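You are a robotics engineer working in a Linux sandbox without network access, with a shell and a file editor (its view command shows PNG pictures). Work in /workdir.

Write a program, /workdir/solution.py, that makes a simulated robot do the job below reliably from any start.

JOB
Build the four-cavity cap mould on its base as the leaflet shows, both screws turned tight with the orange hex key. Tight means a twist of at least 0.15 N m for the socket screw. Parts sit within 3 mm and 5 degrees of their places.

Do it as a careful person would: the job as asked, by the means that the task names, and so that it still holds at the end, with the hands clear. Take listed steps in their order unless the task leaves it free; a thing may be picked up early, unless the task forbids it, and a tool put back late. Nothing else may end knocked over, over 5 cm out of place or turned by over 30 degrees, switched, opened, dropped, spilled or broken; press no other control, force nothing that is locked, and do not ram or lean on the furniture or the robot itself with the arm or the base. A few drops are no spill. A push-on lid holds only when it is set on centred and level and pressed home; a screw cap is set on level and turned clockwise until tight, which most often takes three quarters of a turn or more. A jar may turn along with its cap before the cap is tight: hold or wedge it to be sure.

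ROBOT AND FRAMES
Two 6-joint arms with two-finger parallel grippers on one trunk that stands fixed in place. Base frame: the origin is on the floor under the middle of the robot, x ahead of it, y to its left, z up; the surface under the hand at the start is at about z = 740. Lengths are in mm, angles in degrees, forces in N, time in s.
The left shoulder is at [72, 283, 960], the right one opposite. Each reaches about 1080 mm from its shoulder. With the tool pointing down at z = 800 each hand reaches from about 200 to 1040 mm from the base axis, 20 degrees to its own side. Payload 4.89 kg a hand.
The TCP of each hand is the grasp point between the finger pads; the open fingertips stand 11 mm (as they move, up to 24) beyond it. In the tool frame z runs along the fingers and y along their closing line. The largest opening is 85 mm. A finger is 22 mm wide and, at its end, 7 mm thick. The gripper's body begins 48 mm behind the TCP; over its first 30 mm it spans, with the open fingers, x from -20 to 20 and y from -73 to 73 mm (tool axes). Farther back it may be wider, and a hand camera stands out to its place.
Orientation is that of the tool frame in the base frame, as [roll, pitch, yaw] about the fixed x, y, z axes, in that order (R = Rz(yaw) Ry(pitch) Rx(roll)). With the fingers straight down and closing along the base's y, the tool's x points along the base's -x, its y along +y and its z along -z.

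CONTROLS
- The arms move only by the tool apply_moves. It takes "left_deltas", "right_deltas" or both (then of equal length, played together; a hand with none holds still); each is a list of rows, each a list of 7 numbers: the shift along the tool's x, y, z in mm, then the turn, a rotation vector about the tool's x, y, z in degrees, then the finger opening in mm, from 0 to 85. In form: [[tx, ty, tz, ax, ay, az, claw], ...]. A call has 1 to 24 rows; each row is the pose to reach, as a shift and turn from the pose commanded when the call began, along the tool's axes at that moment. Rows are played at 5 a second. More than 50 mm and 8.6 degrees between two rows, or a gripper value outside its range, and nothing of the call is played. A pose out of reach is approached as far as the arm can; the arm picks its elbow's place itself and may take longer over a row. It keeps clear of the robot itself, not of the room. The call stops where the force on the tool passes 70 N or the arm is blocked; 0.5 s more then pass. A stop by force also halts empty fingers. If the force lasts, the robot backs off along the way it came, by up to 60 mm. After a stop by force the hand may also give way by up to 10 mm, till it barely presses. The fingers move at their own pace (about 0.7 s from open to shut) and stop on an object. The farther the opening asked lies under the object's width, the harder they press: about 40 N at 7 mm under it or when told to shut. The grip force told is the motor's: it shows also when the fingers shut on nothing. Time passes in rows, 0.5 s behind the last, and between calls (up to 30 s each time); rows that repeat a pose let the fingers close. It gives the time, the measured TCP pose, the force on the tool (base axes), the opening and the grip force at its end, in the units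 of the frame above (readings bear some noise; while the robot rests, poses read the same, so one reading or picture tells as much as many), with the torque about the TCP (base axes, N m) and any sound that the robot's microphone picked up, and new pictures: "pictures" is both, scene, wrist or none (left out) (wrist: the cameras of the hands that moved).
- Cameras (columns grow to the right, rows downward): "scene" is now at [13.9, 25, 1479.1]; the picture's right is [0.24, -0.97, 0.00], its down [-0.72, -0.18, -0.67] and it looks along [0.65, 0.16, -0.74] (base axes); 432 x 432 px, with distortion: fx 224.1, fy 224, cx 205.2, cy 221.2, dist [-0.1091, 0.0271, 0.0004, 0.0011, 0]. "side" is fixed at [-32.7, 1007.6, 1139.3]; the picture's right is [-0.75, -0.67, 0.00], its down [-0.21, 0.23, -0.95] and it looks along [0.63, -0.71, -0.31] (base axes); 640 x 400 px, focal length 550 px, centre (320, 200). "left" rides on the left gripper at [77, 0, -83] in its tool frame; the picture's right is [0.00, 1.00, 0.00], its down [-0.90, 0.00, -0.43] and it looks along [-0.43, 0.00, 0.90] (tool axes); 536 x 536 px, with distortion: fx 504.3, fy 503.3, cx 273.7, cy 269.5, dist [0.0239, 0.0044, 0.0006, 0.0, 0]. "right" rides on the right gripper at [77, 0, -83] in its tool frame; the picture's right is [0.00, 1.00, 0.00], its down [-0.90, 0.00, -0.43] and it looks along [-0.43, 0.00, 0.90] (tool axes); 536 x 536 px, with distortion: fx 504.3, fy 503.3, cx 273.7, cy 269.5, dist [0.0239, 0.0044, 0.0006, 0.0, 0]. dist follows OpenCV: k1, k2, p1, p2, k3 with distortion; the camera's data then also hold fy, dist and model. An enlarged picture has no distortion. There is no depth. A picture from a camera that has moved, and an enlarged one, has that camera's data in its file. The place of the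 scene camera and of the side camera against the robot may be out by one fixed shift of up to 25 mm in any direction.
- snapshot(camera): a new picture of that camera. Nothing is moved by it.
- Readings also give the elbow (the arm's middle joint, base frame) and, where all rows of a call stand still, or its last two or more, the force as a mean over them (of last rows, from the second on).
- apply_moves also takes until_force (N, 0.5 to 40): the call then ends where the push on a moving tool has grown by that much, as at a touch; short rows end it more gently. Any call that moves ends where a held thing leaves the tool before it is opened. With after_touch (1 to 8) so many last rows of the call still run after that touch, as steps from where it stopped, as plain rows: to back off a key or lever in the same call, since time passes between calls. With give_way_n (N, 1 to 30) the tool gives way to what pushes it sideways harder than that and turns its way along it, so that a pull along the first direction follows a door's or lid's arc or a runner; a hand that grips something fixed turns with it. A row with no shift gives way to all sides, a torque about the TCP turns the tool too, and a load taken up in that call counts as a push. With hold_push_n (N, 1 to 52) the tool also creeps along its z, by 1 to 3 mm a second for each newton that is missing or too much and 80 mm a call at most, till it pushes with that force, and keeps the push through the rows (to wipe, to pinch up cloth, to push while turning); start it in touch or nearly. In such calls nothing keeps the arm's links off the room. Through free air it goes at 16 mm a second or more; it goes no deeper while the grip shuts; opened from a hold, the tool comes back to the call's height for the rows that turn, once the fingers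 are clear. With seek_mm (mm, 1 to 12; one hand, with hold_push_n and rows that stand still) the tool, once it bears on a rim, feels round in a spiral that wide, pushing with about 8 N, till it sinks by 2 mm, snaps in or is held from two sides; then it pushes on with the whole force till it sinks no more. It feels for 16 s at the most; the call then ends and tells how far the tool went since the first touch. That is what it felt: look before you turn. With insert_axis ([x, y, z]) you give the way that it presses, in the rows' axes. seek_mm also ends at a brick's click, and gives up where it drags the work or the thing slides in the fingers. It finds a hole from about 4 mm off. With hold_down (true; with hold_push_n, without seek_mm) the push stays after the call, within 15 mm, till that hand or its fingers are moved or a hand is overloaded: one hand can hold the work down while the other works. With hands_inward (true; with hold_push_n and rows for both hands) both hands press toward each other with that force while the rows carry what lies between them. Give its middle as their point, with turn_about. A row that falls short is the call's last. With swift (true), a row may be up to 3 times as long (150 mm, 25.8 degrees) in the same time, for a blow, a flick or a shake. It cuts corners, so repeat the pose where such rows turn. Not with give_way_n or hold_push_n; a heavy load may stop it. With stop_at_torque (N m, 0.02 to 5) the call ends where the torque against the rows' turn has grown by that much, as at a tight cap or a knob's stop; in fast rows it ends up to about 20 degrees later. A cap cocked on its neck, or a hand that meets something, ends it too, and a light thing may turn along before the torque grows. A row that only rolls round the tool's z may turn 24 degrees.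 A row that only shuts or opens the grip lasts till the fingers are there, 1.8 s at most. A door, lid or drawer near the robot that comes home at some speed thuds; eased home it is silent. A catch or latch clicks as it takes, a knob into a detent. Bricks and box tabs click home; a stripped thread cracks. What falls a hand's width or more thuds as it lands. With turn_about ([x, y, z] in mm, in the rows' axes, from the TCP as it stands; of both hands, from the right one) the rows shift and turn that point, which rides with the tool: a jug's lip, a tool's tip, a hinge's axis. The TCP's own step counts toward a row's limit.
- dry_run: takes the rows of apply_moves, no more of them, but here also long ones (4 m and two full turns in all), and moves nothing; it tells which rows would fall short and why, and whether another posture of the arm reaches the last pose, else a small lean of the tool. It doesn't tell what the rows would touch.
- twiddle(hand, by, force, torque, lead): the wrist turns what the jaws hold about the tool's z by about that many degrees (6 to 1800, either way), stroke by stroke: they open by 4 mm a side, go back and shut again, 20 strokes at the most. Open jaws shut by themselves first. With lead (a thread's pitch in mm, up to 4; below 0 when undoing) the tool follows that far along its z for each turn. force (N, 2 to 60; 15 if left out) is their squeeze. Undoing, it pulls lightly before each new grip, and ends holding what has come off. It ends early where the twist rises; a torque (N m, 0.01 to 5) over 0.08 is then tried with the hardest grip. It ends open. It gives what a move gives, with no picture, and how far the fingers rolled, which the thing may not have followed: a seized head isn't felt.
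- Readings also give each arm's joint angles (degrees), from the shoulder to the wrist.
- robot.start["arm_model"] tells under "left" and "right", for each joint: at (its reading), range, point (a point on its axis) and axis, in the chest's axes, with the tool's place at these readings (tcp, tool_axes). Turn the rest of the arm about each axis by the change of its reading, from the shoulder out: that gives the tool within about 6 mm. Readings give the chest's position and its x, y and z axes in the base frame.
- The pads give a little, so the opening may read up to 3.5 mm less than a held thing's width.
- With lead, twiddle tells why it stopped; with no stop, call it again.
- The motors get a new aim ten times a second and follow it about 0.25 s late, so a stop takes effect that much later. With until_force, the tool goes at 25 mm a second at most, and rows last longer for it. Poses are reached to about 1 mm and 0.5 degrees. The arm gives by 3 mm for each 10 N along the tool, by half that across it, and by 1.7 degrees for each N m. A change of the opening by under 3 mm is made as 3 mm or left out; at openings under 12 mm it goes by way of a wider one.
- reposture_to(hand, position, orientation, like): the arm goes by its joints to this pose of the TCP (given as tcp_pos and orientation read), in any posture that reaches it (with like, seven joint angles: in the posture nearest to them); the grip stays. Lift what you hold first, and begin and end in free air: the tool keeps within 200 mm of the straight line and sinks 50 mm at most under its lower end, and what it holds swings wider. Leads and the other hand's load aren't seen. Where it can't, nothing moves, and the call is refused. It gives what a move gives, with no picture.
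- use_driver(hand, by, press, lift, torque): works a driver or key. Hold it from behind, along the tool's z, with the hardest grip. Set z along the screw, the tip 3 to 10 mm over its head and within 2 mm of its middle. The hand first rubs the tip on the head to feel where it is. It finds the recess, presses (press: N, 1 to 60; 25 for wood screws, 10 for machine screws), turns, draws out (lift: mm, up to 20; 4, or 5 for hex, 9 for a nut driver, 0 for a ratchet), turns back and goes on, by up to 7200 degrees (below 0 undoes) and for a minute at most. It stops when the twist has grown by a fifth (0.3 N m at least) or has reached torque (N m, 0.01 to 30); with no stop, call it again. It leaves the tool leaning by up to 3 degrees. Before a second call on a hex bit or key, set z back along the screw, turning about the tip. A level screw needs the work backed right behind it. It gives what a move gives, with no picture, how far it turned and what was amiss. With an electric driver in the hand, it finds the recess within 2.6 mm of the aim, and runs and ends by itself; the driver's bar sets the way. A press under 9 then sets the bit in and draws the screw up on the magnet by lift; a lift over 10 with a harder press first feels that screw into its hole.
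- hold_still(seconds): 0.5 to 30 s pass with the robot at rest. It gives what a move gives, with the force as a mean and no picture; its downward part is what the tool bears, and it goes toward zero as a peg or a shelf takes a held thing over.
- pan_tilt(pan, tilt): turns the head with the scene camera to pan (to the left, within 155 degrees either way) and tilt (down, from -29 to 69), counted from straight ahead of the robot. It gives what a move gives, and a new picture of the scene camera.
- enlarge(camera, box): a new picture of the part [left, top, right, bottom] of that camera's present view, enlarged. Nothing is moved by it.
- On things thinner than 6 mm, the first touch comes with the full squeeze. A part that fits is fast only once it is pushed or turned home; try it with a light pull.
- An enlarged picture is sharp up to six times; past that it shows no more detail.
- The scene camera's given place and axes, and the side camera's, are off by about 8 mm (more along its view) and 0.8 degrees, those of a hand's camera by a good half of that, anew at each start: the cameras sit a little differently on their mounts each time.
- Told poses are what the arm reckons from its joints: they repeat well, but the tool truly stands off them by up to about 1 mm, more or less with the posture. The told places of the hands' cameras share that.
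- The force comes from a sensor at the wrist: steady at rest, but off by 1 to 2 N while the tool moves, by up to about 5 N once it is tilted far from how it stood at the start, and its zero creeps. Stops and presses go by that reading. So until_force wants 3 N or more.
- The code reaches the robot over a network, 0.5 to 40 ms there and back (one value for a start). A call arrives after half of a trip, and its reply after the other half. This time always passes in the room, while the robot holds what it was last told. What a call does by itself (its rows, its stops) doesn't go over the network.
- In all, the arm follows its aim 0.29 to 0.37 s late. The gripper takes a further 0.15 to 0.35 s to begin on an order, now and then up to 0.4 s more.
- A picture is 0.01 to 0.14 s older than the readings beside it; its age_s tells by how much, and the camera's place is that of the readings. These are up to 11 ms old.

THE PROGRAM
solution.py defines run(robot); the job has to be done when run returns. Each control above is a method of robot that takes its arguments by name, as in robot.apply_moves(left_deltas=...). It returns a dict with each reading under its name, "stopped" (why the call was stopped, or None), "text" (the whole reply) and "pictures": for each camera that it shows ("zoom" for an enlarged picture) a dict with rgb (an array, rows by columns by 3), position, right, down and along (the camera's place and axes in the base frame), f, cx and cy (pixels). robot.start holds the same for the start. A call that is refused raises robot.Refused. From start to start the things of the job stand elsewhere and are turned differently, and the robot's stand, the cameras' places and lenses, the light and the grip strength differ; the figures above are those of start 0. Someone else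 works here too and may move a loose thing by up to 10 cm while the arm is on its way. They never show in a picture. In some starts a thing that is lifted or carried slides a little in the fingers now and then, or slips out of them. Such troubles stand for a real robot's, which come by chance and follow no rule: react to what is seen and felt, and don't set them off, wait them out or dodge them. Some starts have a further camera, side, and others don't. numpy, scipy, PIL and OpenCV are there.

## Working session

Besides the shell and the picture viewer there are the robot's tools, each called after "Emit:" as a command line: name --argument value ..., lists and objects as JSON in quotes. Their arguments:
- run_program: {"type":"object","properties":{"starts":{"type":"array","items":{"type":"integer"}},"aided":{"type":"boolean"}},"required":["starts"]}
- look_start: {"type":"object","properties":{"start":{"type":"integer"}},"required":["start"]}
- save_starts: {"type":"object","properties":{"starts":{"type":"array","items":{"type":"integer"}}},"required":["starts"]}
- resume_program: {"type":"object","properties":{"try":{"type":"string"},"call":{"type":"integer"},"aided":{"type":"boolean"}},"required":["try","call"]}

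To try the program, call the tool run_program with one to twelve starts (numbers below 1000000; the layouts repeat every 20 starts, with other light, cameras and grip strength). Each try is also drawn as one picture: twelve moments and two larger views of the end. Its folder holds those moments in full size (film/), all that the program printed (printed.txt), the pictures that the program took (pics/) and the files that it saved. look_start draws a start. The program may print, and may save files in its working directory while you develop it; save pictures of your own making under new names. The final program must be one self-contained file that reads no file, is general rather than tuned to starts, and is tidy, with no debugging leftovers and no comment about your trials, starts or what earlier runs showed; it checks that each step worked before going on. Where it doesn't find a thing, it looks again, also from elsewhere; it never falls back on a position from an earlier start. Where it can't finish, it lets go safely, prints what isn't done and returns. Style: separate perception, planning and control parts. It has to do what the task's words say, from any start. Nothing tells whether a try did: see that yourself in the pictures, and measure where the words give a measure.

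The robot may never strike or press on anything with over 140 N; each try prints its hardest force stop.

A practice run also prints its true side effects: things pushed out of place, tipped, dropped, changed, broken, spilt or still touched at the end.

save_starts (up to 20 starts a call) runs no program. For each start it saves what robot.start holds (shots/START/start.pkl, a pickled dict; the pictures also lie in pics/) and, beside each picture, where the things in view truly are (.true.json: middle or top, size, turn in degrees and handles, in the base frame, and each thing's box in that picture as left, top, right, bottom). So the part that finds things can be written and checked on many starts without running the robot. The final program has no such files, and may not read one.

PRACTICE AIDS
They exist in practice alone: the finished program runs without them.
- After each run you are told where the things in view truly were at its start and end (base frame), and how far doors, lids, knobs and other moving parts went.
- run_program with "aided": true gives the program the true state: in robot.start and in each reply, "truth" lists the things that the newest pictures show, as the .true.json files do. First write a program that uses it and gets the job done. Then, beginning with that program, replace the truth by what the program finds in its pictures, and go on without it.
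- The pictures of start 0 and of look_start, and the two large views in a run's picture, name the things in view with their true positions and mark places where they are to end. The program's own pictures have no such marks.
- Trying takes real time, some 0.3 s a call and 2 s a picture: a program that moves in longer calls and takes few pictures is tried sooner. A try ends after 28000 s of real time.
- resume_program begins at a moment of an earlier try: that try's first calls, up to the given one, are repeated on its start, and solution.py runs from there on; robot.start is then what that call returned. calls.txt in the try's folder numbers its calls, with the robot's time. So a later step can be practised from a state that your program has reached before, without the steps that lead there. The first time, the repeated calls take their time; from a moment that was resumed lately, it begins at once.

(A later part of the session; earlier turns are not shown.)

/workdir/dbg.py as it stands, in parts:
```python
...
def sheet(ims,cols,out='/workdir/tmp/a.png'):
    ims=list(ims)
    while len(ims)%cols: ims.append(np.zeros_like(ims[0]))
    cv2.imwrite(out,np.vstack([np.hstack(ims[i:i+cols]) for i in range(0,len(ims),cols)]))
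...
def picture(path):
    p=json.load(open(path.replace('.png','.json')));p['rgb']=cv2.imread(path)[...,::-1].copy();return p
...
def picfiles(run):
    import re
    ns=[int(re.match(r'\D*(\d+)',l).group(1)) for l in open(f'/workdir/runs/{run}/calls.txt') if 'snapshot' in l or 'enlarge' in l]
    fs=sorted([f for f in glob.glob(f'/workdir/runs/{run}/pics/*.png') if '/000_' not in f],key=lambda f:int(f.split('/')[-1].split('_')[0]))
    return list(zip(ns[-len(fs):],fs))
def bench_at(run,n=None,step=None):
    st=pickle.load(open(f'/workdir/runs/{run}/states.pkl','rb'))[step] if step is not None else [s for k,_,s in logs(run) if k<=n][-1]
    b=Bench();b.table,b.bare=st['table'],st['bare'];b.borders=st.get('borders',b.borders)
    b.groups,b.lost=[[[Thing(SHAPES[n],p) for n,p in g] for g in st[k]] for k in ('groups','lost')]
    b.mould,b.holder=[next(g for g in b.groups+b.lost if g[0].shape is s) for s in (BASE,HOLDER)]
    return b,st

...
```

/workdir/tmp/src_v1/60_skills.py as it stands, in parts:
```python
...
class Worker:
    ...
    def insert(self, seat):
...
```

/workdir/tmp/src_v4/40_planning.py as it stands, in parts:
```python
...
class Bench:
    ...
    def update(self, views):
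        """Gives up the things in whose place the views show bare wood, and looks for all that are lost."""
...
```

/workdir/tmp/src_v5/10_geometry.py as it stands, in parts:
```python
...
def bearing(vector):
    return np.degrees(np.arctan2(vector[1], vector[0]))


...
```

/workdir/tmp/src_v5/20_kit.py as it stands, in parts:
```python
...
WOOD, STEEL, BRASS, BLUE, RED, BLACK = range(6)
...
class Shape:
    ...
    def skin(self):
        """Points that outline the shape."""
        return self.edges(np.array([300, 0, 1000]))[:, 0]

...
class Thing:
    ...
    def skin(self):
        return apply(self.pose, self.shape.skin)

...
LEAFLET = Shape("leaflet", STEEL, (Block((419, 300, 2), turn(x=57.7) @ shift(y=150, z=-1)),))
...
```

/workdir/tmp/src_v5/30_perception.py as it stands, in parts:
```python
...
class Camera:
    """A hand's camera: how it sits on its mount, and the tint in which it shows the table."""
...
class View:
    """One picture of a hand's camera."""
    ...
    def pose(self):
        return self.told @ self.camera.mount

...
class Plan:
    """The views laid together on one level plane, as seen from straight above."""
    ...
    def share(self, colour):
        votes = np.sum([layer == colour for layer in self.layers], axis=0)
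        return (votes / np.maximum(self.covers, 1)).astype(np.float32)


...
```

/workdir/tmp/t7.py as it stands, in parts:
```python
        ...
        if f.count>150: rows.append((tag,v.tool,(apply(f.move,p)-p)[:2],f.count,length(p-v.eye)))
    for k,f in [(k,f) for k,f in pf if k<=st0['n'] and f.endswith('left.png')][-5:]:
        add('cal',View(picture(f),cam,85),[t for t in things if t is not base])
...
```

```bash
cd /workdir && cat dev.py build.py ed.py dbg.py sumry.sh lg.sh miss.py; ls; ls tmp | head -80
```

```text
# ---------------- development tail ----------------
import pickle, time, os, json
np.set_printoptions(precision=2, suppress=True, linewidth=200)
CFG = json.load(open('/workdir/cfg.json'))
SEATS = BEFORE_TIGHTENING + AFTER_TIGHTENING
SHAPES = {s.name: s for s in list(globals().values()) if isinstance(s, Shape)}


DROPS = {'plan': {}}


class Counted:
    def __init__(self, robot):
        self._r, self.n = robot, 0
    def sabotage(self, a, k):
        w = DROPS.get('worker')
        if len(k) == 1 and w and w.held and DROPS.get('step') in DROPS['plan']:
            (key, rows), = k.items()
            left = DROPS['plan'][DROPS['step']]
            if len(rows) >= 3 and (left < len(rows) - 1 or DROPS.get('calls', 0) >= 1):
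                at = min(left, len(rows) - 2)
                del DROPS['plan'][DROPS['step']]
                DROPS['calls'] = 0
                rows = [list(r) for r in (rows + rows[-1:] * 3)[:at + 3]]
                for row in rows[at:]:
                    row[6] = min(85.0, w.arm.opening + 14)
                a(**{key: rows})
                self.n += 1
                r = dict(a(**{key: [[0.0] * 7]}))
                r['stopped'] = 'the held thing left the tool'
                print('DROP', DROPS['step'], w.held.shape.name, 'call', self.n, 'at', r[key.split('_')[0] + '_tcp_pos'])
                return r
            if len(rows) >= 3:
                DROPS['plan'][DROPS['step']] = max(0, left - len(rows) + 1)
                DROPS['calls'] = DROPS.get('calls', 0) + 1
        return a(**k)
    def __getattr__(self, name):
        a = getattr(self._r, name)
        if name in ('start', 'Refused'):
            return a
        def call(**k):
            self.n += 1
            r = self.sabotage(a, k) if name == 'apply_moves' else a(**k)
            if r.get('stopped') and 'force on the tool changed' not in r['stopped'] and 'sank' not in r['stopped'] or 'out of reach' in r['text'] or 'fall short' in r['text'] or 'sound' in r['text']:
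                print('   !', self.n, ' | '.join(l for l in r['text'].split('\n') if not l.startswith(('left_', 'right_', 'chest', 'head', 'time', 'left joints', 'right joints')))[:260])
            return r
        return call


def _note(self, *values, pivot=None):
    out = []
    for v in values:
        if isinstance(v, Fit):
            p = self.arm.pose if pivot is None else pivot
            out.append('%.2f/%d %s' % (v.support, v.count, step_of(inverse(p) @ v.move @ p).round(2) + 0))
        else:
            out.append('%.2f' % v if isinstance(v, float) else str(v)[:60])
    print('  ', self.robot.n, *out)
    if values[0] in ('hold', 'refit', 'trim', 'tip', 'examine', 'closer', 'grasp'):
        LOG.append((self.robot.n, values[:1], _state(self)))
Worker.note = _note
LOG = []


def _state(w):
    b = w.bench
    return dict(table=b.table, things=[(t.shape.name, t.pose) for t in b.things], mould=[b.things.index(t) for t in b.mould if t in b.things], bare=b.bare, borders=b.borders,
                groups=[[(t.shape.name, t.pose) for t in g] for g in b.groups], lost=[[(t.shape.name, t.pose) for t in g] for g in b.lost],
                seated=[(SEATS.index(s), b.mould.index(t)) for s, t in b.seated.items() if t in b.mould], side=w.arm.side, held=w.held and (w.held.shape.name, w.held.pose, w.held.width), n=w.robot.n, opening=w.arm.opening,
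                arms={s: dict(cam=dict(a.camera.__dict__), claw=a.claw, table=a.table, bias=a.bias, looks=a.looks, commanded=a.commanded, agreements=a.agreements) for s, a in w.arms.items()})


def _restore(w, st):
    b = w.bench
    b.table, b.bare = st['table'], st['bare'] if st['bare'].shape[1] == 2 else st['bare'][st['bare'][:, 2] > 35, :2]
    b.borders = st.get('borders', b.borders)
    if 'groups' in st:
        b.groups, b.lost = [[[Thing(SHAPES[n], p) for n, p in g] for g in st[k]] for k in ('groups', 'lost')]
    else:
        things = [Thing(SHAPES[n], p) for n, p in st['things']]
        mould = [things[i] for i in st['mould']]
        holder = [t for t in things if t.shape is HOLDER] + [t for t in things if t.shape in (PILLAR, SPRUE, KEY) and t not in mould]
        b.groups, b.lost = [mould, holder] + [[t] for t in things if t not in mould + holder], []
    b.mould, b.holder = [next(g for g in b.groups + b.lost if g[0].shape is s) for s in (BASE, HOLDER)]
    b.seated = {SEATS[i]: b.mould[j] for i, j in st.get('seated', [])}
    w.arm, w.held = w.arms[st['side']], st['held'] and Hold(SHAPES[st['held'][0]], *st['held'][1:])
    w.robot.n += CFG.get('call', st['n'])
    for s, d in st['arms'].items():
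        d = dict(d)
        w.arms[s].camera.__dict__.update(d.pop('cam'))
        if length((d['commanded'] - w.arms[s].pose)[:3, 3]) > 2:
            d.update(commanded=w.arms[s].pose, claw=0 if w.held and s == w.arm.side else w.arms[s].opening)
        w.arms[s].__dict__.update(d)


_steps_of, _run = steps_of, run


def steps_of(worker):
    steps = list(enumerate(_steps_of(worker)))
    if CFG.get('resume'):
        _restore(worker, pickle.load(open(f"/workdir/runs/{CFG['resume']}/states.pkl", 'rb'))[CFG['step']])
        steps = steps[CFG['step']:]
    if CFG.get('script'):
        steps = [(CFG['step'], ('script', lambda: exec(open('/workdir/tmp/' + CFG['script']).read(), {**globals(), 'w': worker})))]
    steps = [s for s in steps if s[0] < CFG.get('until', 99)]
    states = {}
    if CFG.get('drops'):
        import random
        rng = random.Random(str(worker.robot.start['left_tcp_pos']) + str(worker.robot.start['pictures']['left']['f']) + str(CFG.get('seed')))
        kinds = CFG.get('kinds') or [[1, 2, 3, 4], [6, 7], [8, 9], [11, 12], [14, 15, 16, 17], [19, 20], [21], [22], [5, 13, 18]]
        DROPS.update(worker=worker, plan={rng.choice(kind): rng.randrange(1, 14) for kind in rng.sample(kinds, CFG['drops'])})
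    def wrapped(i, name, step):
        def go():
            states.setdefault(i, _state(worker))
            pickle.dump(states, open('states.pkl', 'wb'))
            print(f"#{i} {name} call {worker.robot.n} t {worker.arm.reading['time']} {worker.arm.side}")
            DROPS['step'] = i
            try:
                step()
            finally:
                states[i + 1] = _state(worker)
                pickle.dump(states, open('states.pkl', 'wb'))
                pickle.dump(LOG, open('log.pkl', 'wb'))
            if i == 0:
                print('table', [a.table for a in worker.arms.values()], [step_of(a.camera.mount) for a in worker.arms.values()], [a.bias for a in worker.arms.values()], [g[0].shape.name for g in worker.bench.lost])
        return go
    return [(name, wrapped(i, name, step)) for i, (name, step) in steps]


_persist = persist


def persist(worker, step):
    try:
        _persist(worker, step)
    except Mishap as m:
        if not CFG.get('drops'):
            raise
        print('GAVE UP step', DROPS.get('step'), m)
        if worker.held:
            worker.arm.set_claw(85); worker.held = None
        DROPS['fails'] = DROPS.get('fails', 0) + 1
        worker.bench.lost = []
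        if DROPS['fails'] >= 2:
            raise


def run(robot):
    import io, contextlib, traceback
    t = time.time()
    with open('log.txt', 'w', buffering=1) as f, contextlib.redirect_stdout(f):
        try:
            _run(Counted(robot))
        except Exception:
            print('CRASH', traceback.format_exc()[-1200:])
    lines = open('log.txt').read().split('\n')
    print('\n'.join(l[:200] for l in lines if l and not l.startswith(('  ', '#', 'table')))[-CFG.get("tail", 900):], '| seeks', sum(' seek ' in l for l in lines), '| real %.0f s' % (time.time() - t))
import glob,sys
parts=sorted(glob.glob('/workdir/src/[0-9]*.py'))
text=''.join(open(p).read() for p in parts).rstrip()+'\n'
open('/workdir/sol.py','w').write(text)
if len(sys.argv)>1:
    for extra in sys.argv[1:]:
        if extra!='final': text+='\n\n'+open(extra).read()
    open('/workdir/solution.py','w').write(text)
def sub(path,*pairs):
    p='/workdir/src/'+[f for f in __import__('os').listdir('/workdir/src') if f.startswith(path)][0] if path[0].isdigit() else path
    s=open(p).read()
    for a,b in zip(pairs[::2],pairs[1::2]):
        if isinstance(a,tuple):
            assert s.count(a[0])==1,(s.count(a[0]),a[0]);i=s.index(a[0]);j=s.index(a[1],i+1) if a[1] else len(s);s=s[:i]+b+s[j:]
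        else:
            assert s.count(a)==1,(s.count(a),a);s=s.replace(a,b)
    open(p,'w').write(s)
import numpy as np,cv2,pickle,json,glob,time
from sol import *
np.set_printoptions(precision=2,suppress=True,linewidth=170)
def draw(view,things,others=(),held=False,scale=1,crop=None,col=(0,255,0),img=None,text=None):
    im=cv2.resize(view.rgb[...,::-1],None,fx=scale,fy=scale,interpolation=cv2.INTER_CUBIC) if img is None else img
    if things:
        e=visible_edges(view,things,others,held)
        for p in (view.project(e[:,0])+.5)*scale: cv2.circle(im,(int(p[0]),int(p[1])),1 if scale>1 else 0,col,-1)
    if crop:
        c=((view.project(things[0].middle)+.5)*scale).astype(int);im=cv2.copyMakeBorder(im,*[crop]*4,0);c=np.clip(c,0,int(536*scale))
        im=im[c[1]+crop//2:c[1]+crop//2+crop,c[0]+crop//2:c[0]+crop//2+crop].copy()
    if text: cv2.putText(im,text,(3,14),0,.45,(0,255,255))
    return im
def sheet(ims,cols,out='/workdir/tmp/a.png'):
    ims=list(ims)
    while len(ims)%cols: ims.append(np.zeros_like(ims[0]))
    cv2.imwrite(out,np.vstack([np.hstack(ims[i:i+cols]) for i in range(0,len(ims),cols)]))
def truth(n):
    return json.load(open(glob.glob(f'/workdir/shots/{n%20}/pics/*scene.true.json')[0]))['things']
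def survey(n):
    d=pickle.load(open(glob.glob(f'/workdir/runs/*_start{n}/survey.pkl')[-1],'rb'))
    cams={'left':Camera(),'right':Camera()};views=[View(p,cams[p['side']],85) for p in d]
    for c in cams.values(): c.learn_wood([v for v in views if v.camera is c])
    return views
def picture(path):
    p=json.load(open(path.replace('.png','.json')));p['rgb']=cv2.imread(path)[...,::-1].copy();return p
def cam1():
    cam=Camera();cam.mount=motion([3.9,3.87,-8.92,.49,.34,-.14]);cam.calibrated=True
    cam.learn_wood([View(p,cam,85) for p in pickle.load(open('/workdir/runs/003_start1/views.pkl','rb'))]);return cam
SHAPES={s.name:s for s in list(globals().values()) if isinstance(s,Shape)}
def logs(run): return pickle.load(open(f'/workdir/runs/{run}/log.pkl','rb'))
def moment(run,n,which=-1,zoom=False,log=None):
    """view, things, mould, held (base frame) for the note at call n"""
    st=[s for k,_,s in (log or logs(run)) if k==n][which]
    cam=Camera();cam.__dict__.update(st['arms'][st['side']]['cam'])
    name='zoom' if zoom else st['side']
    f=[p for k,p in picfiles(run) if k<=n and p.endswith(name+'.png')][-1]
    v=View(picture(f),cam,st['opening']);things=[Thing(SHAPES[a],p) for a,p in st['things']]
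    return v,things,[things[i] for i in st['mould']],([Thing(SHAPES[st['held'][0]],v.tool@st['held'][1])] if st['held'] else [])
def show(run,ns,cols=3,scale=1.2,zoom=False):
    ims=[]
    for n in ns:
        v,things,mould,held=moment(run,n,zoom=zoom)
        im=draw(v,things,held,scale=scale,text=f'{run} {n}')
        if held: draw(v,held,held=True,scale=scale,img=im,col=(255,0,255))
        ims.append(im)
    if cols: sheet(ims,cols)
    return ims
def picfiles(run):
    import re
    ns=[int(re.match(r'\D*(\d+)',l).group(1)) for l in open(f'/workdir/runs/{run}/calls.txt') if 'snapshot' in l or 'enlarge' in l]
    fs=sorted([f for f in glob.glob(f'/workdir/runs/{run}/pics/*.png') if '/000_' not in f],key=lambda f:int(f.split('/')[-1].split('_')[0]))
    return list(zip(ns[-len(fs):],fs))
def bench_at(run,n=None,step=None):
    st=pickle.load(open(f'/workdir/runs/{run}/states.pkl','rb'))[step] if step is not None else [s for k,_,s in logs(run) if k<=n][-1]
    b=Bench();b.table,b.bare=st['table'],st['bare'];b.borders=st.get('borders',b.borders)
    b.groups,b.lost=[[[Thing(SHAPES[n],p) for n,p in g] for g in st[k]] for k in ('groups','lost')]
    b.mould,b.holder=[next(g for g in b.groups+b.lost if g[0].shape is s) for s in (BASE,HOLDER)]
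    return b,st

def layout(n):
    st=pickle.load(open('/workdir/tmp/layouts.pkl','rb'))[n]
    b=Bench();b.bare=st['bare'];b.groups,b.lost=[[Thing(SHAPES[a],p) for a,p in g] for g in st['groups']],[]
    b.mould,b.holder=[next(g for g in b.groups if g[0].shape is s) for s in (BASE,HOLDER)]
    return b
#!/bin/bash
for d in /workdir/runs/$1*; do echo "== $(basename $d) strokes $(grep -c stroke $d/log.txt)"; awk '/^#/{s=$1} / touch | seek | press /{ if ($2!="key" && ($2!="touch" || $3>1 || $3<-1.2) && ($2!="press" || $3>0.8 || $3<-0.8)) printf "%s%s %s; ", s, $2=="touch"?"":" "$2, $3=="seek"?"S"$4:$3}' $d/log.txt; echo; grep '!' $d/log.txt | grep -v "torque grew" | cut -c1-170; python3 /workdir/holds.py $(basename $d); done
#!/bin/bash
# compact log: lg.sh run [from-regex] [lines]
sed -n "/${2:-.}/,\$p" /workdir/runs/$1/log.txt | sed -E 's/ +/ /g; s/\[ /[/g; s/( -?0\.)+ ?\]/]/g; s/ \]/]/g; s/(core retainer|stripper|cavity) plate/\1/; s/(socket|guide|mould) //' | cut -c1-${4:-150} | head -${3:-60}
import sys,glob,re,collections
import numpy as np
tot=collections.Counter();miss=collections.defaultdict(list);P=[]
for d in sorted(sum([glob.glob(f'/workdir/runs/{a}*') for a in sys.argv[1:]],[])):
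    step=None;first=True
    for l in open(d+'/log.txt'):
        if l.startswith('#'): step=re.sub(r'#\d+ (fit the )?| call.*\n','',l);first=True
        w=l.split()
        if 'trim core ret' in l: tr=re.search(r'\[(.*)\]',l).group(1).split()[:2]
        if ' hold ' in l: ho=re.findall(r'\[([^\]]*)\]',l)
        if len(w)>2 and w[1]=='touch' and first:
            first=False;tot[step]+=1
            if abs(float(w[2]))>1.5: miss[step].append(f'{d[-2:]}:{w[0]}:{w[2]}')
            if 'pillar' in step: P.append([float(w[2]),*map(float,tr),*[float(ho[0].split()[i]) for i in (0,1,3,4)]])
for s in tot: print(s,tot[s],len(miss[s]),' '.join(miss[s]))
P=np.array(P);np.set_printoptions(precision=2,suppress=True);print(P[P[:,0]>1.5]);print(P[P[:,0]<1.5].mean(0),P[P[:,0]<1.5].std(0))
__pycache__
build.py
cfg.json
dbg.py
dev.py
ed.py
holds.py
lg.sh
lib0.py
miss.py
mont.py
pics
runs
shots
sol.py
solution.py
src
start0
sumry.sh
tmp
vis0.py
a.png
b.png
body.py
cal.py
drop.py
e.py
e1.py
e2.py
e3.py
e4.py
e5.py
e6.py
e7.py
e8.py
e9.py
ev.py
ev1.py
ev2.py
ev3.py
ev4.py
ev4.txt
ev5.py
fb.py
fb2.py
ik.py
layouts.pkl
mk.py
pe.py
q.py
s1.py
scenes0.png
scenes1.png
sol_old.py
src_v1
src_v2
src_v3
src_v4
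src_v5
strays.pkl
t.py
t1.py
t2.py
t3.py
t4.py
t5.py
t6.py
t7.py
t8.py
u.py
u2.py
u3.py
x1.py
```

```bash
cd /workdir && cat tmp/fb2.py | head -40; ./lg.sh 035_start81 '^#11' 70 170
```

```text
import sys; sys.path.insert(0,'/workdir')
from dbg import *
from scipy.optimize import differential_evolution
D=pickle.load(open('/workdir/runs/037_start79/body.pkl','rb'))
C=[];Y=[];S=[];I=[]
for side,fl,path,n,m in D:
    P=Posture(side,fl);H=Hand(P,85)
    k=int(m[0])-1 if m else len(path)
    if k<n: continue
    for j,y in ((k-1,1),(k,-1))[:2 if m and 'body' in m[1] else 1]:
        if H.slack([path[j]])>1.5: C.append(H.centres([path[j]])[0]);Y.append(y);I.append((side[0],int(fl)))
C=np.array(C);Y=np.array(Y);R=H.radii
def gaps(p):
    b=np.abs(C-[0,0,(p[2]+p[3])/2])-[p[0],p[1],abs(p[3]-p[2])/2]
    d=length(np.maximum(b,0))+np.minimum(b.max(-1),0)
    return np.minimum(d,length(C[...,:2])-p[4])-R
r=differential_evolution(lambda p:np.mean(np.clip(-gaps(p).min(1)*Y+3,0,25)),[(100,220),(500,650),(700,790),(780,900),(10,60)],seed=1,maxiter=40,popsize=8)
G=gaps(r.x);g=G.min(1);print(r.x,r.fun,len(Y),np.sort(g[Y>0])[:20].round(),np.sort(g[Y<0])[-30:].round())
for i in np.argsort(g*Y)[:10]: print(I[i],Y[i],round(g[i]),G[i].argmin()-len(R),*[C[i,j].round() for j in (-8,-3,-2,-1)])
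#11 fit the pillar call 684 t 1302.6 left
 684 grasp left False 0 7 1.83
 687 refit holder 0.81/539 [-0.21 -0.12 0. 0. 0. -0.08]
 687 own 0.91/246 [-0.16 -0.07 0. 0. 0. -0.07]
 687 trim pillar 0.66/75 [-0.01 -0.34 0. -0.18 0.02]
 689 refit holder 0.79/444 [-0.28 -0.03 0. 0. 0. -0.03]
 689 own 0.91/177 [-0.16 0.01 0. 0. 0. -0.05]
 689 trim pillar 0.69/75 [-0.53 0. 0. 0.02 0.24]
DROP 11 pillar call 695 at [496.7, 222.2, 930.6]
 ! 695 
the pillar slipped out of the fingers; trying again
 720 examine pillar 0.48 [616.6 299.42 748.15] [626.31 265.94 746.] 90.45
 732 closer 0.58 0.62 [626.18 266.56 745.53] 89.31
 744 examine stripper ring 0.88 [340.6 99.42 748.15] [337.53 98.78 746.56] 0.27
 756 closer 0.92 0.69 [337.36 98.9 746.43] 0.04
 772 examine stripper ring 0.87 [272.6 175.42 748.15] [266.07 178.02 745.36] 0.09
 784 closer 0.92 0.69 [266.11 178.19 745.3] 0.03
#11 fit the pillar call 784 t 1467.0 right
 784 grasp left False 0 7 1.23
 791 refit holder 0.80/409 [0.21 0.48 0. 0. 0. 0.05]
 791 own 0.87/265 [0.21 0.49 0. 0. 0. 0.04]
 791 trim pillar 0.69/75 [0.43 0.22 0. 0.16 -0.24]
 793 refit holder 0.82/288 [-0.42 -0.17 0. 0. 0. 0.1]
 793 own 0.86/213 [-0.38 -0.17 0. 0. 0. 0.06]
 793 trim pillar 0.73/75 [-0.25 -0.05 0. -0.03 0.12]
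 ! 796 stopped in row 3 (left hand): the held thing left the tool; the commanded pose is now the measured one
the pillar slipped out of the fingers; trying again
 821 examine pillar 0.57 [517.06 -31.96 818.15] [516.41 -31.4 783.73] 0.66
 833 closer 0.68 0.60 [516.39 -30.83 783.84] 0.18
 845 examine stripper ring 0.89 [565.06 220.04 748.15] [566.34 225. 746.92] 0.34
 857 closer 0.92 0.69 [566.31 224.98 746.59] 0.11
 869 examine stripper ring 0.89 [345.06 100.04 748.15] [337.56 98.86 746.55] 0.21
 881 closer 0.91 0.68 [337.51 98.88 746.28] 0.07
#11 fit the pillar call 881 t 1629.7 left
 881 grasp left False 0 7 1.27
 884 refit pillar 0.70/75 [-0.18 -0.1]
 886 refit pillar 0.68/75 [-0.18 0.06]
 892 refit base 0.76/308 [0.36 0.19 0. 0. 0. -0.02]
 892 own 0.96/77 [0.33 0.18 0. 0. 0. -0.02]
 892 trim core retainer 0.78/94 [0.39 -0.12 0. 0. 0. -0.07]
 893 hold pillar 0.70/103 [0.18 -0.03 0.07 -0.36 -0.57] 0.72/103 [-0.92 0.11 1.44 -0.28 -0.1]
 898 touch -0.18 [0.5 0.5 1.4] [0.2 0.37]
 901 trim pillar 0.71/73 [0.12 -0.4]
#12 fit the pillar call 901 t 1661.7 left
 901 grasp left False 9 12 13.28
 905 refit pillar 0.62/98 [-0.88 -0.29 0.55 0.14 0. 0.22]
 907 refit pillar 0.68/98 [-0.57 0.04 0.35 -0.05 0. -0.08]
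 914 hold pillar 0.61/103 [0. 0.31 0.05 -0.68 1.56] 0.58/103 [-0.81 0.41 0.69 -0.72 -0.08]
 919 grasp left False 0 7 1.17
 922 refit pillar 0.58/103 [-1.14 3.85 0.01]
 924 refit pillar 0.57/103 [-0.47 -0.34]
 930 refit base 0.80/302 [0.07 0.02 0. 0. 0. -0.02]
 930 own 0.97/77 [-0.15 0.13 0. 0. 0. 0.04]
 930 trim core retainer 0.83/84 [0.74 -0.36 0. 0. 0. 0.08]
 931 hold pillar 0.63/103 [0.51 -0.07 0.09 -0.02 -0.45] 0.66/103 [-0.77 0.08 1.69 0.05 0.09]
 936 touch 18.82 [0.6 0.2 0.8] [-0.3 -0.29]
 937 hold pillar 0.57/83 [0.14 -0.03 0.05 0.31 0.19] 0.69/79 [-3.8 0.53 4.29 -0.09 -1.92]
 939 touch 13.89 [-0.1 -0.3 1.1] [0.4 -0.63]
 940 hold pillar 0.62/79 [1.08 -0.05 0.18 0.25 -0.85] 0.68/80 [0.63 0.05 0.29 0.03 -4.89]
 941 touch 13.26 [0.4 -0.1 -0.3] [0.23 0.93]
 942 hold pillar 0.66/79 [0.01 0.02 0.04 0.12 -0.92] 0.68/79 [-0.73 0.13 0.47 -0.21 -3.91]
 943 touch 12.56 [-0.1 -0.4 -0.1] [0.39 1.44]
 944 hold pillar 0.66/79 [-0.09 0.03 0.02 0.03 -0.67] 0.69/79 [-0.42 0.07 0.04 -0.23 -3.]
 945 seek -5.71 [-0.17 -1.12]
 946 touch -5.70 [0.7 0.2 0.8] [-0.17 -1.02]
 947 hold pillar 0.63/69 [-1.14 0.15 -0.08 -0.04 -0.25] 0.65/69 [-1.09 0.09 -0.42 -0.39 -1.38]
the pillar stopped -5.7 mm from its level; trying again
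#12 fit the pillar call 948 t 1741.0 left
 951 refit base 0.81/341 [0.16 -0.24 0.01 0. 0. 0.03]
 951 own 0.96/82 [0.09 -0.16 0.01 0. 0. 0.02]
```

View /workdir/tmp/scenes0.png

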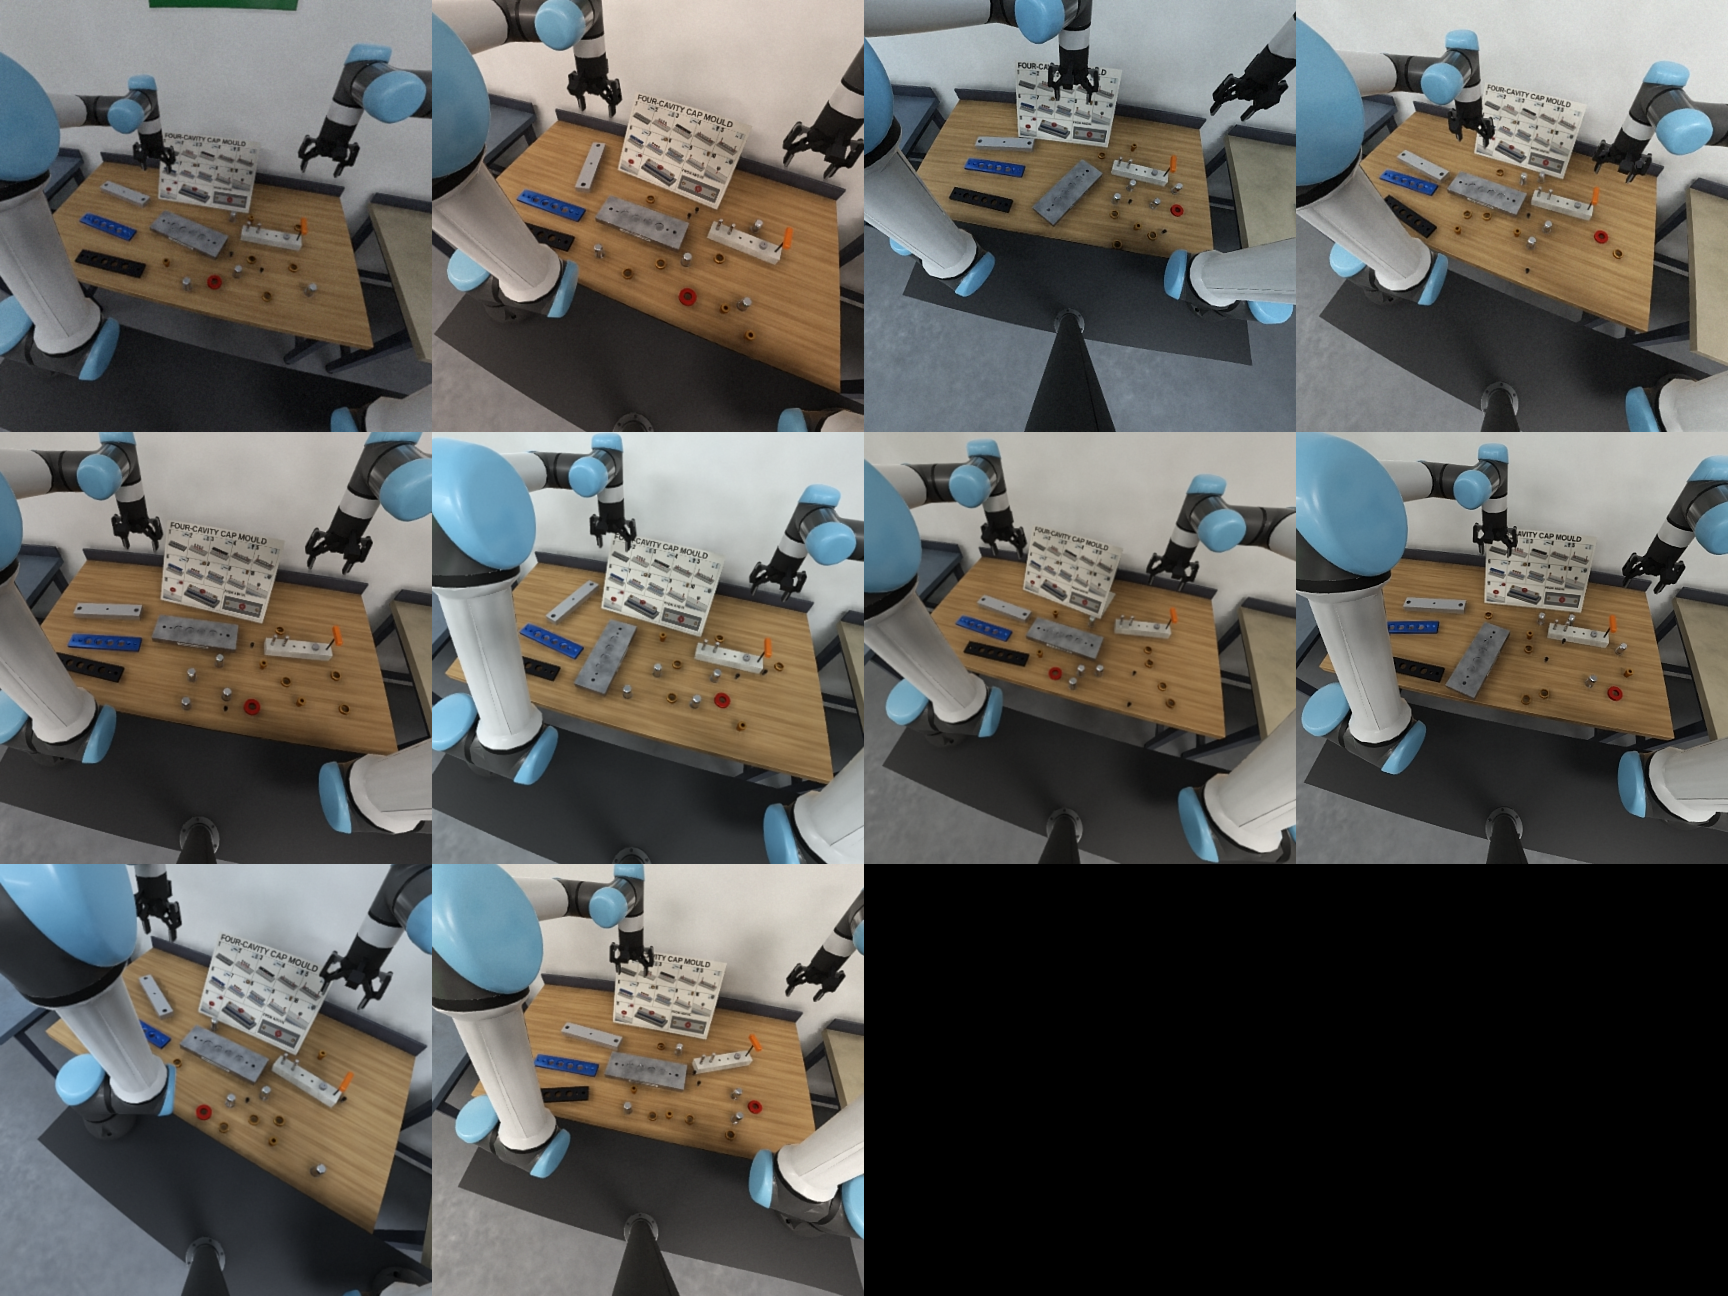

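```bash
cd /workdir && python3 build.py && cat > tmp/w1.py <<'E'
import sys; sys.path.insert(0,'/workdir')
from dbg import *
ims=[]
for d in sorted(glob.glob('/workdir/runs/035*')):
    run=d.split('/')[-1]
    b,st=bench_at(run,step=1)
    fs=picfiles(run)
    cams={}
    for s in ('left','right'):
        cams[s]=Camera();cams[s].__dict__.update(st['arms'][s]['cam'])
    views=[View(picture(p),cams['left' if p.endswith('left.png') else 'right'],85) for n,p in fs[2:10]]
    plan=Plan(views,b.table,5.0)
    _, patches = cv2.connectedComponents(cv2.erode(np.uint8(plan.share(WOOD) > 0.4), np.ones((3, 3))))
    top = patches == np.bincount(patches[patches > 0]).argmax()
    pts=plan.points[top][:,:2]
    rect=cv2.minAreaRect(pts.astype(np.float32))
    lf=[t for t in b.things if t.shape is LEAFLET][0]
    print(run,np.round(rect[0]),np.round(rect[1]),round(rect[2],1),'leaflet',lf.pose[:2,3].round(),round(bearing(lf.pose[:2,0]),1),lf.skin[:,0].max().round())
    im=np.zeros((260,400,3),np.uint8)
    def px(p): return np.c_[200-(p[...,1]-150)/5,240-p[...,0]/5].astype(int)
    for p,c in ((plan.points[plan.covers>0],(70,70,70)),(plan.points[top],(0,140,200)),(np.vstack([t.skin for t in b.things]),(255,255,255))):
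        q=px(p);q=q[(q>=0).all(1)&(q<[400,260]).all(1)];im[q[:,1],q[:,0]]=c
    cv2.polylines(im,[px(cv2.boxPoints(rect))],True,(0,255,0))
    cv2.putText(im,run,(3,14),0,.45,(0,255,255));ims.append(im)
sheet(ims,4)
E
python3 tmp/w1.py; grep -h -B1 -A0 "force on the tool passed\|N)" runs/035_start{72,78,83}/log.txt | grep '!' | cut -c1-200 | head -20
```

```text
035_start72 [524.  99.] [1285.  675.] 90.0 leaflet [645. 116.] -84.6 826.0
035_start73 [632. 201.] [1285.  595.] 90.0 leaflet [772. 228.] -89.4 936.0
035_start74 [523. 151.] [1285.  675.] 90.0 leaflet [637. 141.] -91.0 803.0
035_start75 [525. 152.] [1285.  670.] 90.0 leaflet [677. 130.] -90.0 839.0
035_start76 [610. 200.] [1280.  645.] 90.0 leaflet [714. 197.] -88.8 880.0
035_start77 [607. 242.] [1265.  645.] 90.0 leaflet [771. 141.] -87.8 941.0
035_start78 [526. 241.] [1265.  675.] 90.0 leaflet [638. 280.] -83.0 824.0
035_start79 [632. 200.] [1285.  595.] 90.0 leaflet [783. 181.] -85.1 963.0
035_start80 [603. 200.] [1290.  640.] 90.0 leaflet [755. 190.] -89.6 918.0
035_start81 [526. 201.] [1290.  675.] 90.0 leaflet [633. 195.] -94.8 812.0
035_start82 [528. 150.] [1280.  675.] 90.0 leaflet [638. 159.] -89.1 804.0
035_start83 [574. 275.] [1235.  680.] 90.0 leaflet [723. 260.] -89.3 888.0
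   ! 589 stops so far: 1, the hardest at 80 N | stopped in row 16 (left hand): the force on the tool passed its limit at 80 N (the readings are from after the stop); the commanded pose is now the meas
   ! 592 stops so far: 2, the hardest at 82 N | stopped in row 10 (left hand): the force on the tool passed its limit at 82 N (the readings are from after the stop); the commanded pose is now the meas
   ! 594 stops so far: 3, the hardest at 82 N | stopped in row 3 (left hand): the force on the tool passed its limit at 77 N (the readings are from after the stop); the commanded pose is now the measu
   ! 602 stops so far: 4, the hardest at 82 N | stopped in row 14 (left hand): the force on the tool passed its limit at 81 N (the readings are from after the stop); the commanded pose is now the meas
   ! 604 stops so far: 5, the hardest at 82 N | stopped in row 5 (left hand): the force on the tool passed its limit at 70 N (the readings are from after the stop); the commanded pose is now the measu
   ! 615 stops so far: 6, the hardest at 82 N | stopped in row 5 (left hand): the force on the tool passed its limit at 70 N (the readings are from after the stop); the commanded pose is now the measu
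   ! 617 stops so far: 7, the hardest at 97 N | stopped in row 5 (left hand): the force on the tool passed its limit at 97 N (the readings are from after the stop); the commanded pose is now the measu
   ! 624 stops so far: 8, the hardest at 97 N | stopped in row 14 (left hand): the force on the tool passed its limit at 70 N (the readings are from after the stop); the commanded pose is now the meas
   ! 626 stops so far: 9, the hardest at 97 N | stopped in row 6 (left hand): the force on the tool passed its limit at 70 N (the readings are from after the stop); the commanded pose is now the measu
   ! 161 stops so far: 1, the hardest at 78 N | stopped in row 5 (right hand): the force on the tool passed its limit at 78 N (the readings are from after the stop); the commanded pose is now the meas
   ! 163 stops so far: 2, the hardest at 78 N | stopped in row 3 (right hand): the force on the tool passed its limit at 70 N (the readings are from after the stop); the commanded pose is now the meas
   ! 165 stops so far: 3, the hardest at 78 N | stopped in row 10 (right hand): the force on the tool passed its limit at 76 N (the readings are from after the stop); the commanded pose is now the mea
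   ! 170 stops so far: 4, the hardest at 79 N | stopped in row 6 (right hand): the force on the tool passed its limit at 79 N (the readings are from after the stop); the commanded pose is now the meas
   ! 172 stops so far: 5, the hardest at 79 N | stopped in row 7 (right hand): the force on the tool passed its limit at 70 N (the readings are from after the stop); the commanded pose is now the meas
   ! 180 stops so far: 6, the hardest at 79 N | stopped in row 9 (right hand): the force on the tool passed its limit at 70 N (the readings are from after the stop); the commanded pose is now the meas
   ! 541 stops so far: 1, the hardest at 70 N | stopped in row 4 (left hand): the force on the tool passed its limit at 70 N (the readings are from after the stop); the commanded pose is now the measu
   ! 543 stops so far: 2, the hardest at 70 N | stopped in row 8 (left hand): the force on the tool passed its limit at 70 N (the readings are from after the stop); the commanded pose is now the measu
   ! 573 stops so far: 3, the hardest at 72 N | stopped in row 4 (right hand): the force on the tool passed its limit at 72 N (the readings are from after the stop); the commanded pose is now the meas
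   ! 575 stops so far: 4, the hardest at 72 N | stopped in row 6 (right hand): the force on the tool passed its limit at 70 N (the readings are from after the stop); the commanded pose is now the meas
   ! 577 stops so far: 5, the hardest at 72 N | stopped in row 7 (right hand): the force on the tool passed its limit at 70 N (the readings are from after the stop); the commanded pose is now the meas
```

View /workdir/tmp/a.png

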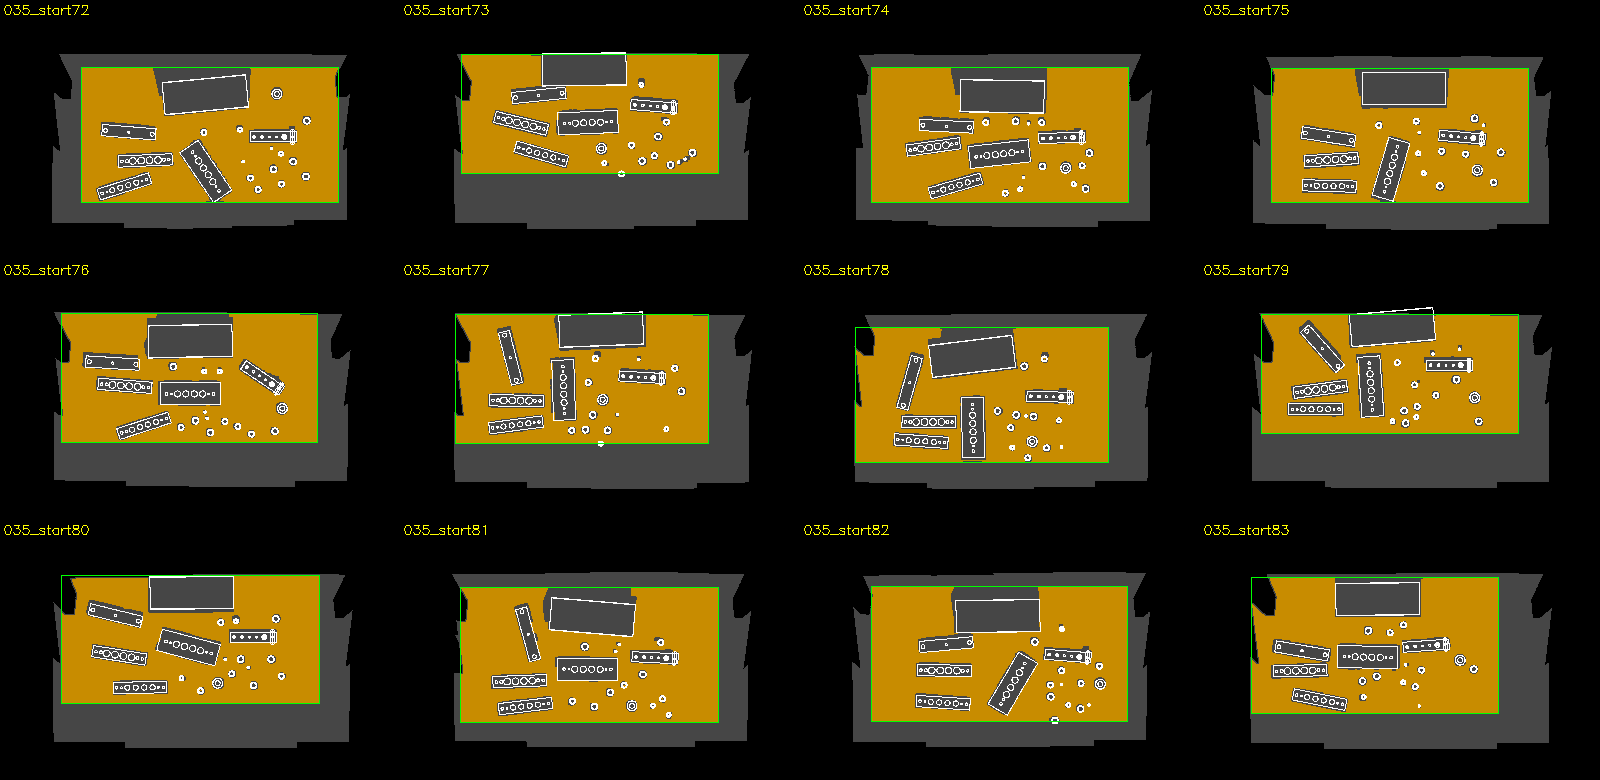

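```bash
cd /workdir && for d in runs/0[23]*; do [ -f $d/log.txt ] || continue; n=$(grep -c '^#' $d/log.txt); last=$(grep '^#' $d/log.txt | tail -1 | cut -d' ' -f1); s=$(awk '/^#/{s=$1} /stopped in row.*left the tool/{printf "%s@%s(row%s) ", s, $2, $6}' $d/log.txt); echo "$(basename $d) $last $s"; done | awk '{printf "%s | ", $0} END{print ""}' | cut -c1-4000; cat tmp/ev5.py
```

```text
020_start1 #10  | 020_start22 #7  | 020_start27 #9  | 020_start28 #7  | 023_start28 #7  | 024_start28 #8  | 025_start28 #8  | 026_start28 #22  | 027_start40 #22 #16@389(rowa) #22@528(rowa)  | 027_start43 #22  | 027_start44 #17 #15@386(rowa) #17@431(rowa)  | 027_start45 #22  | 028_start44 #17 #17@434(rowa) #17@in(rowhand):)  | 029_start44 #15 #15@392(rowa)  | 030_start40 #0  | 031_start46 #9 #9@419(row7)  | 031_start50 #22  | 031_start51 #22  | 031_start52 #9 #9@350(row11)  | 032_start41 #22  | 032_start46 #11 #11@375(row3)  | 032_start53 #22  | 032_start54 #4 #1@86(row10)  | 032_start55 #22 #17@609(row3) #17@624(row3)  | 032_start56 #22  | 032_start57 #22  | 032_start58 #7  | 033_start40 #0  | 034_start60 #0  | 034_start61 #0  | 034_start62 #0  | 034_start63 #0  | 034_start64 #0  | 034_start65 #0 #0@234(row3)  | 034_start66 #0  | 034_start67 #0  | 034_start68 #0  | 034_start69 #0  | 034_start70 #0  | 034_start71 #0  | 035_start72 #10 #4@201(row3)  | 035_start73 #22  | 035_start74 #22  | 035_start75 #22  | 035_start76 #22 #13@553(row6)  | 035_start77 #22  | 035_start78 #22  | 035_start79 #22 #5@285(row3) #15@872(row3) #20@1107(row5)  | 035_start80 #22 #1@239(row7)  | 035_start81 #13 #11@796(row3) #13@1636(rowstopped)  | 035_start82 #18 #1@76(row3)  | 035_start83 #9  | 036_start79 #0  | 037_start79 #0  | 
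from ev import *
from multiprocessing import Pool
cv2.setNumThreads(1)
S={s[0]:s for s in pickle.load(open('strays.pkl','rb'))}
def best(b,thing,postures,holds):
    o=[g for p in postures for g in b.grasps(p,thing,holds)[:1]]
    return min(o,default=None,key=lambda g:g.cost)
def run(ev):
    if ev['id'] not in S or S[ev['id']][3]<.3 or ev['id'] in('66.2','68.1'): return None
    st=ev['state'];b=Bench();b.table,b.bare,b.borders=st['table'],st['bare'],st['borders']
    b.groups,b.lost=[[[Thing(SHAPES[n],p) for n,p in g] for g in st[k]] for k in ('groups','lost')]
    b.mould,b.holder=[next(g for g in b.groups+b.lost if g[0].shape is s) for s in (BASE,HOLDER)]
    shape=SHAPES[ev['shape']];t0=time.time()
    th=Thing(shape,S[ev['id']][2]);b.recover(b.lost[-1],th)
    seat=b.holder[0].pose@KEY_SLOT if shape is KEY else (lambda s:b.mould[0].pose@shift(s.x,0,s.level+s.proud))([s for s in BEFORE_TIGHTENING+AFTER_TIGHTENING if s.shape is shape][0])
    b.take(th);able=[p for p in POSTURES if b.grasps(p,Thing(shape,seat),usual_holds(shape)[:1])];b.add(th,[])
    out=f"{shape.name[-8:]} {ev['id']} z{th.skin[:,2].min()-b.table:.0f} a{len(able)}:"
    for i in range(5):
        H=righting_holds(th);g=best(b,th,able,H);out+=f" t{th.tilt:.0f}"
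        if g and th.upright: out+=' OK';break
        if not g:
            H=H+makeshift_holds(th);g=best(b,th,POSTURES,H);out+='m'
        if not g: out+=' NOGRASP';break
        out+=f"[{H.index(g.hold)} c{g.cost:.0f}]"
        b.take(th)
        if shape is KEY and g.hold.tilt>130 and b.grasps(g.posture,Thing(KEY,seat),[g.hold]): out+=' HOLDER';break
        try: pose,pl=b.resting_place(g.posture,g.hold,th.middle,able)
        except Mishap: out+=' NOSPOT';break
        out+=f"d{apart(pose,th.pose):.0f} c{pl.cost:.0f}";th=Thing(shape,pose)
        if 1<th.tilt<60: out+=f'~{th.tilt:.0f}';th=Thing(shape,level([*th.middle[:2],b.table]))
        b.add(th,[])
    return out+f" {time.time()-t0:.0f}s"
E=[e for e in events() if len(sys.argv)<2 or e['id'] in sys.argv[1:] or e['shape'].split()[-1] in sys.argv[1:]]
with Pool(2) as p: print('\n'.join(sorted(r for r in p.map(run,E,1) if r and (len(sys.argv)>1 or r.count(' t')>1 or 'OK' not in r))))
```

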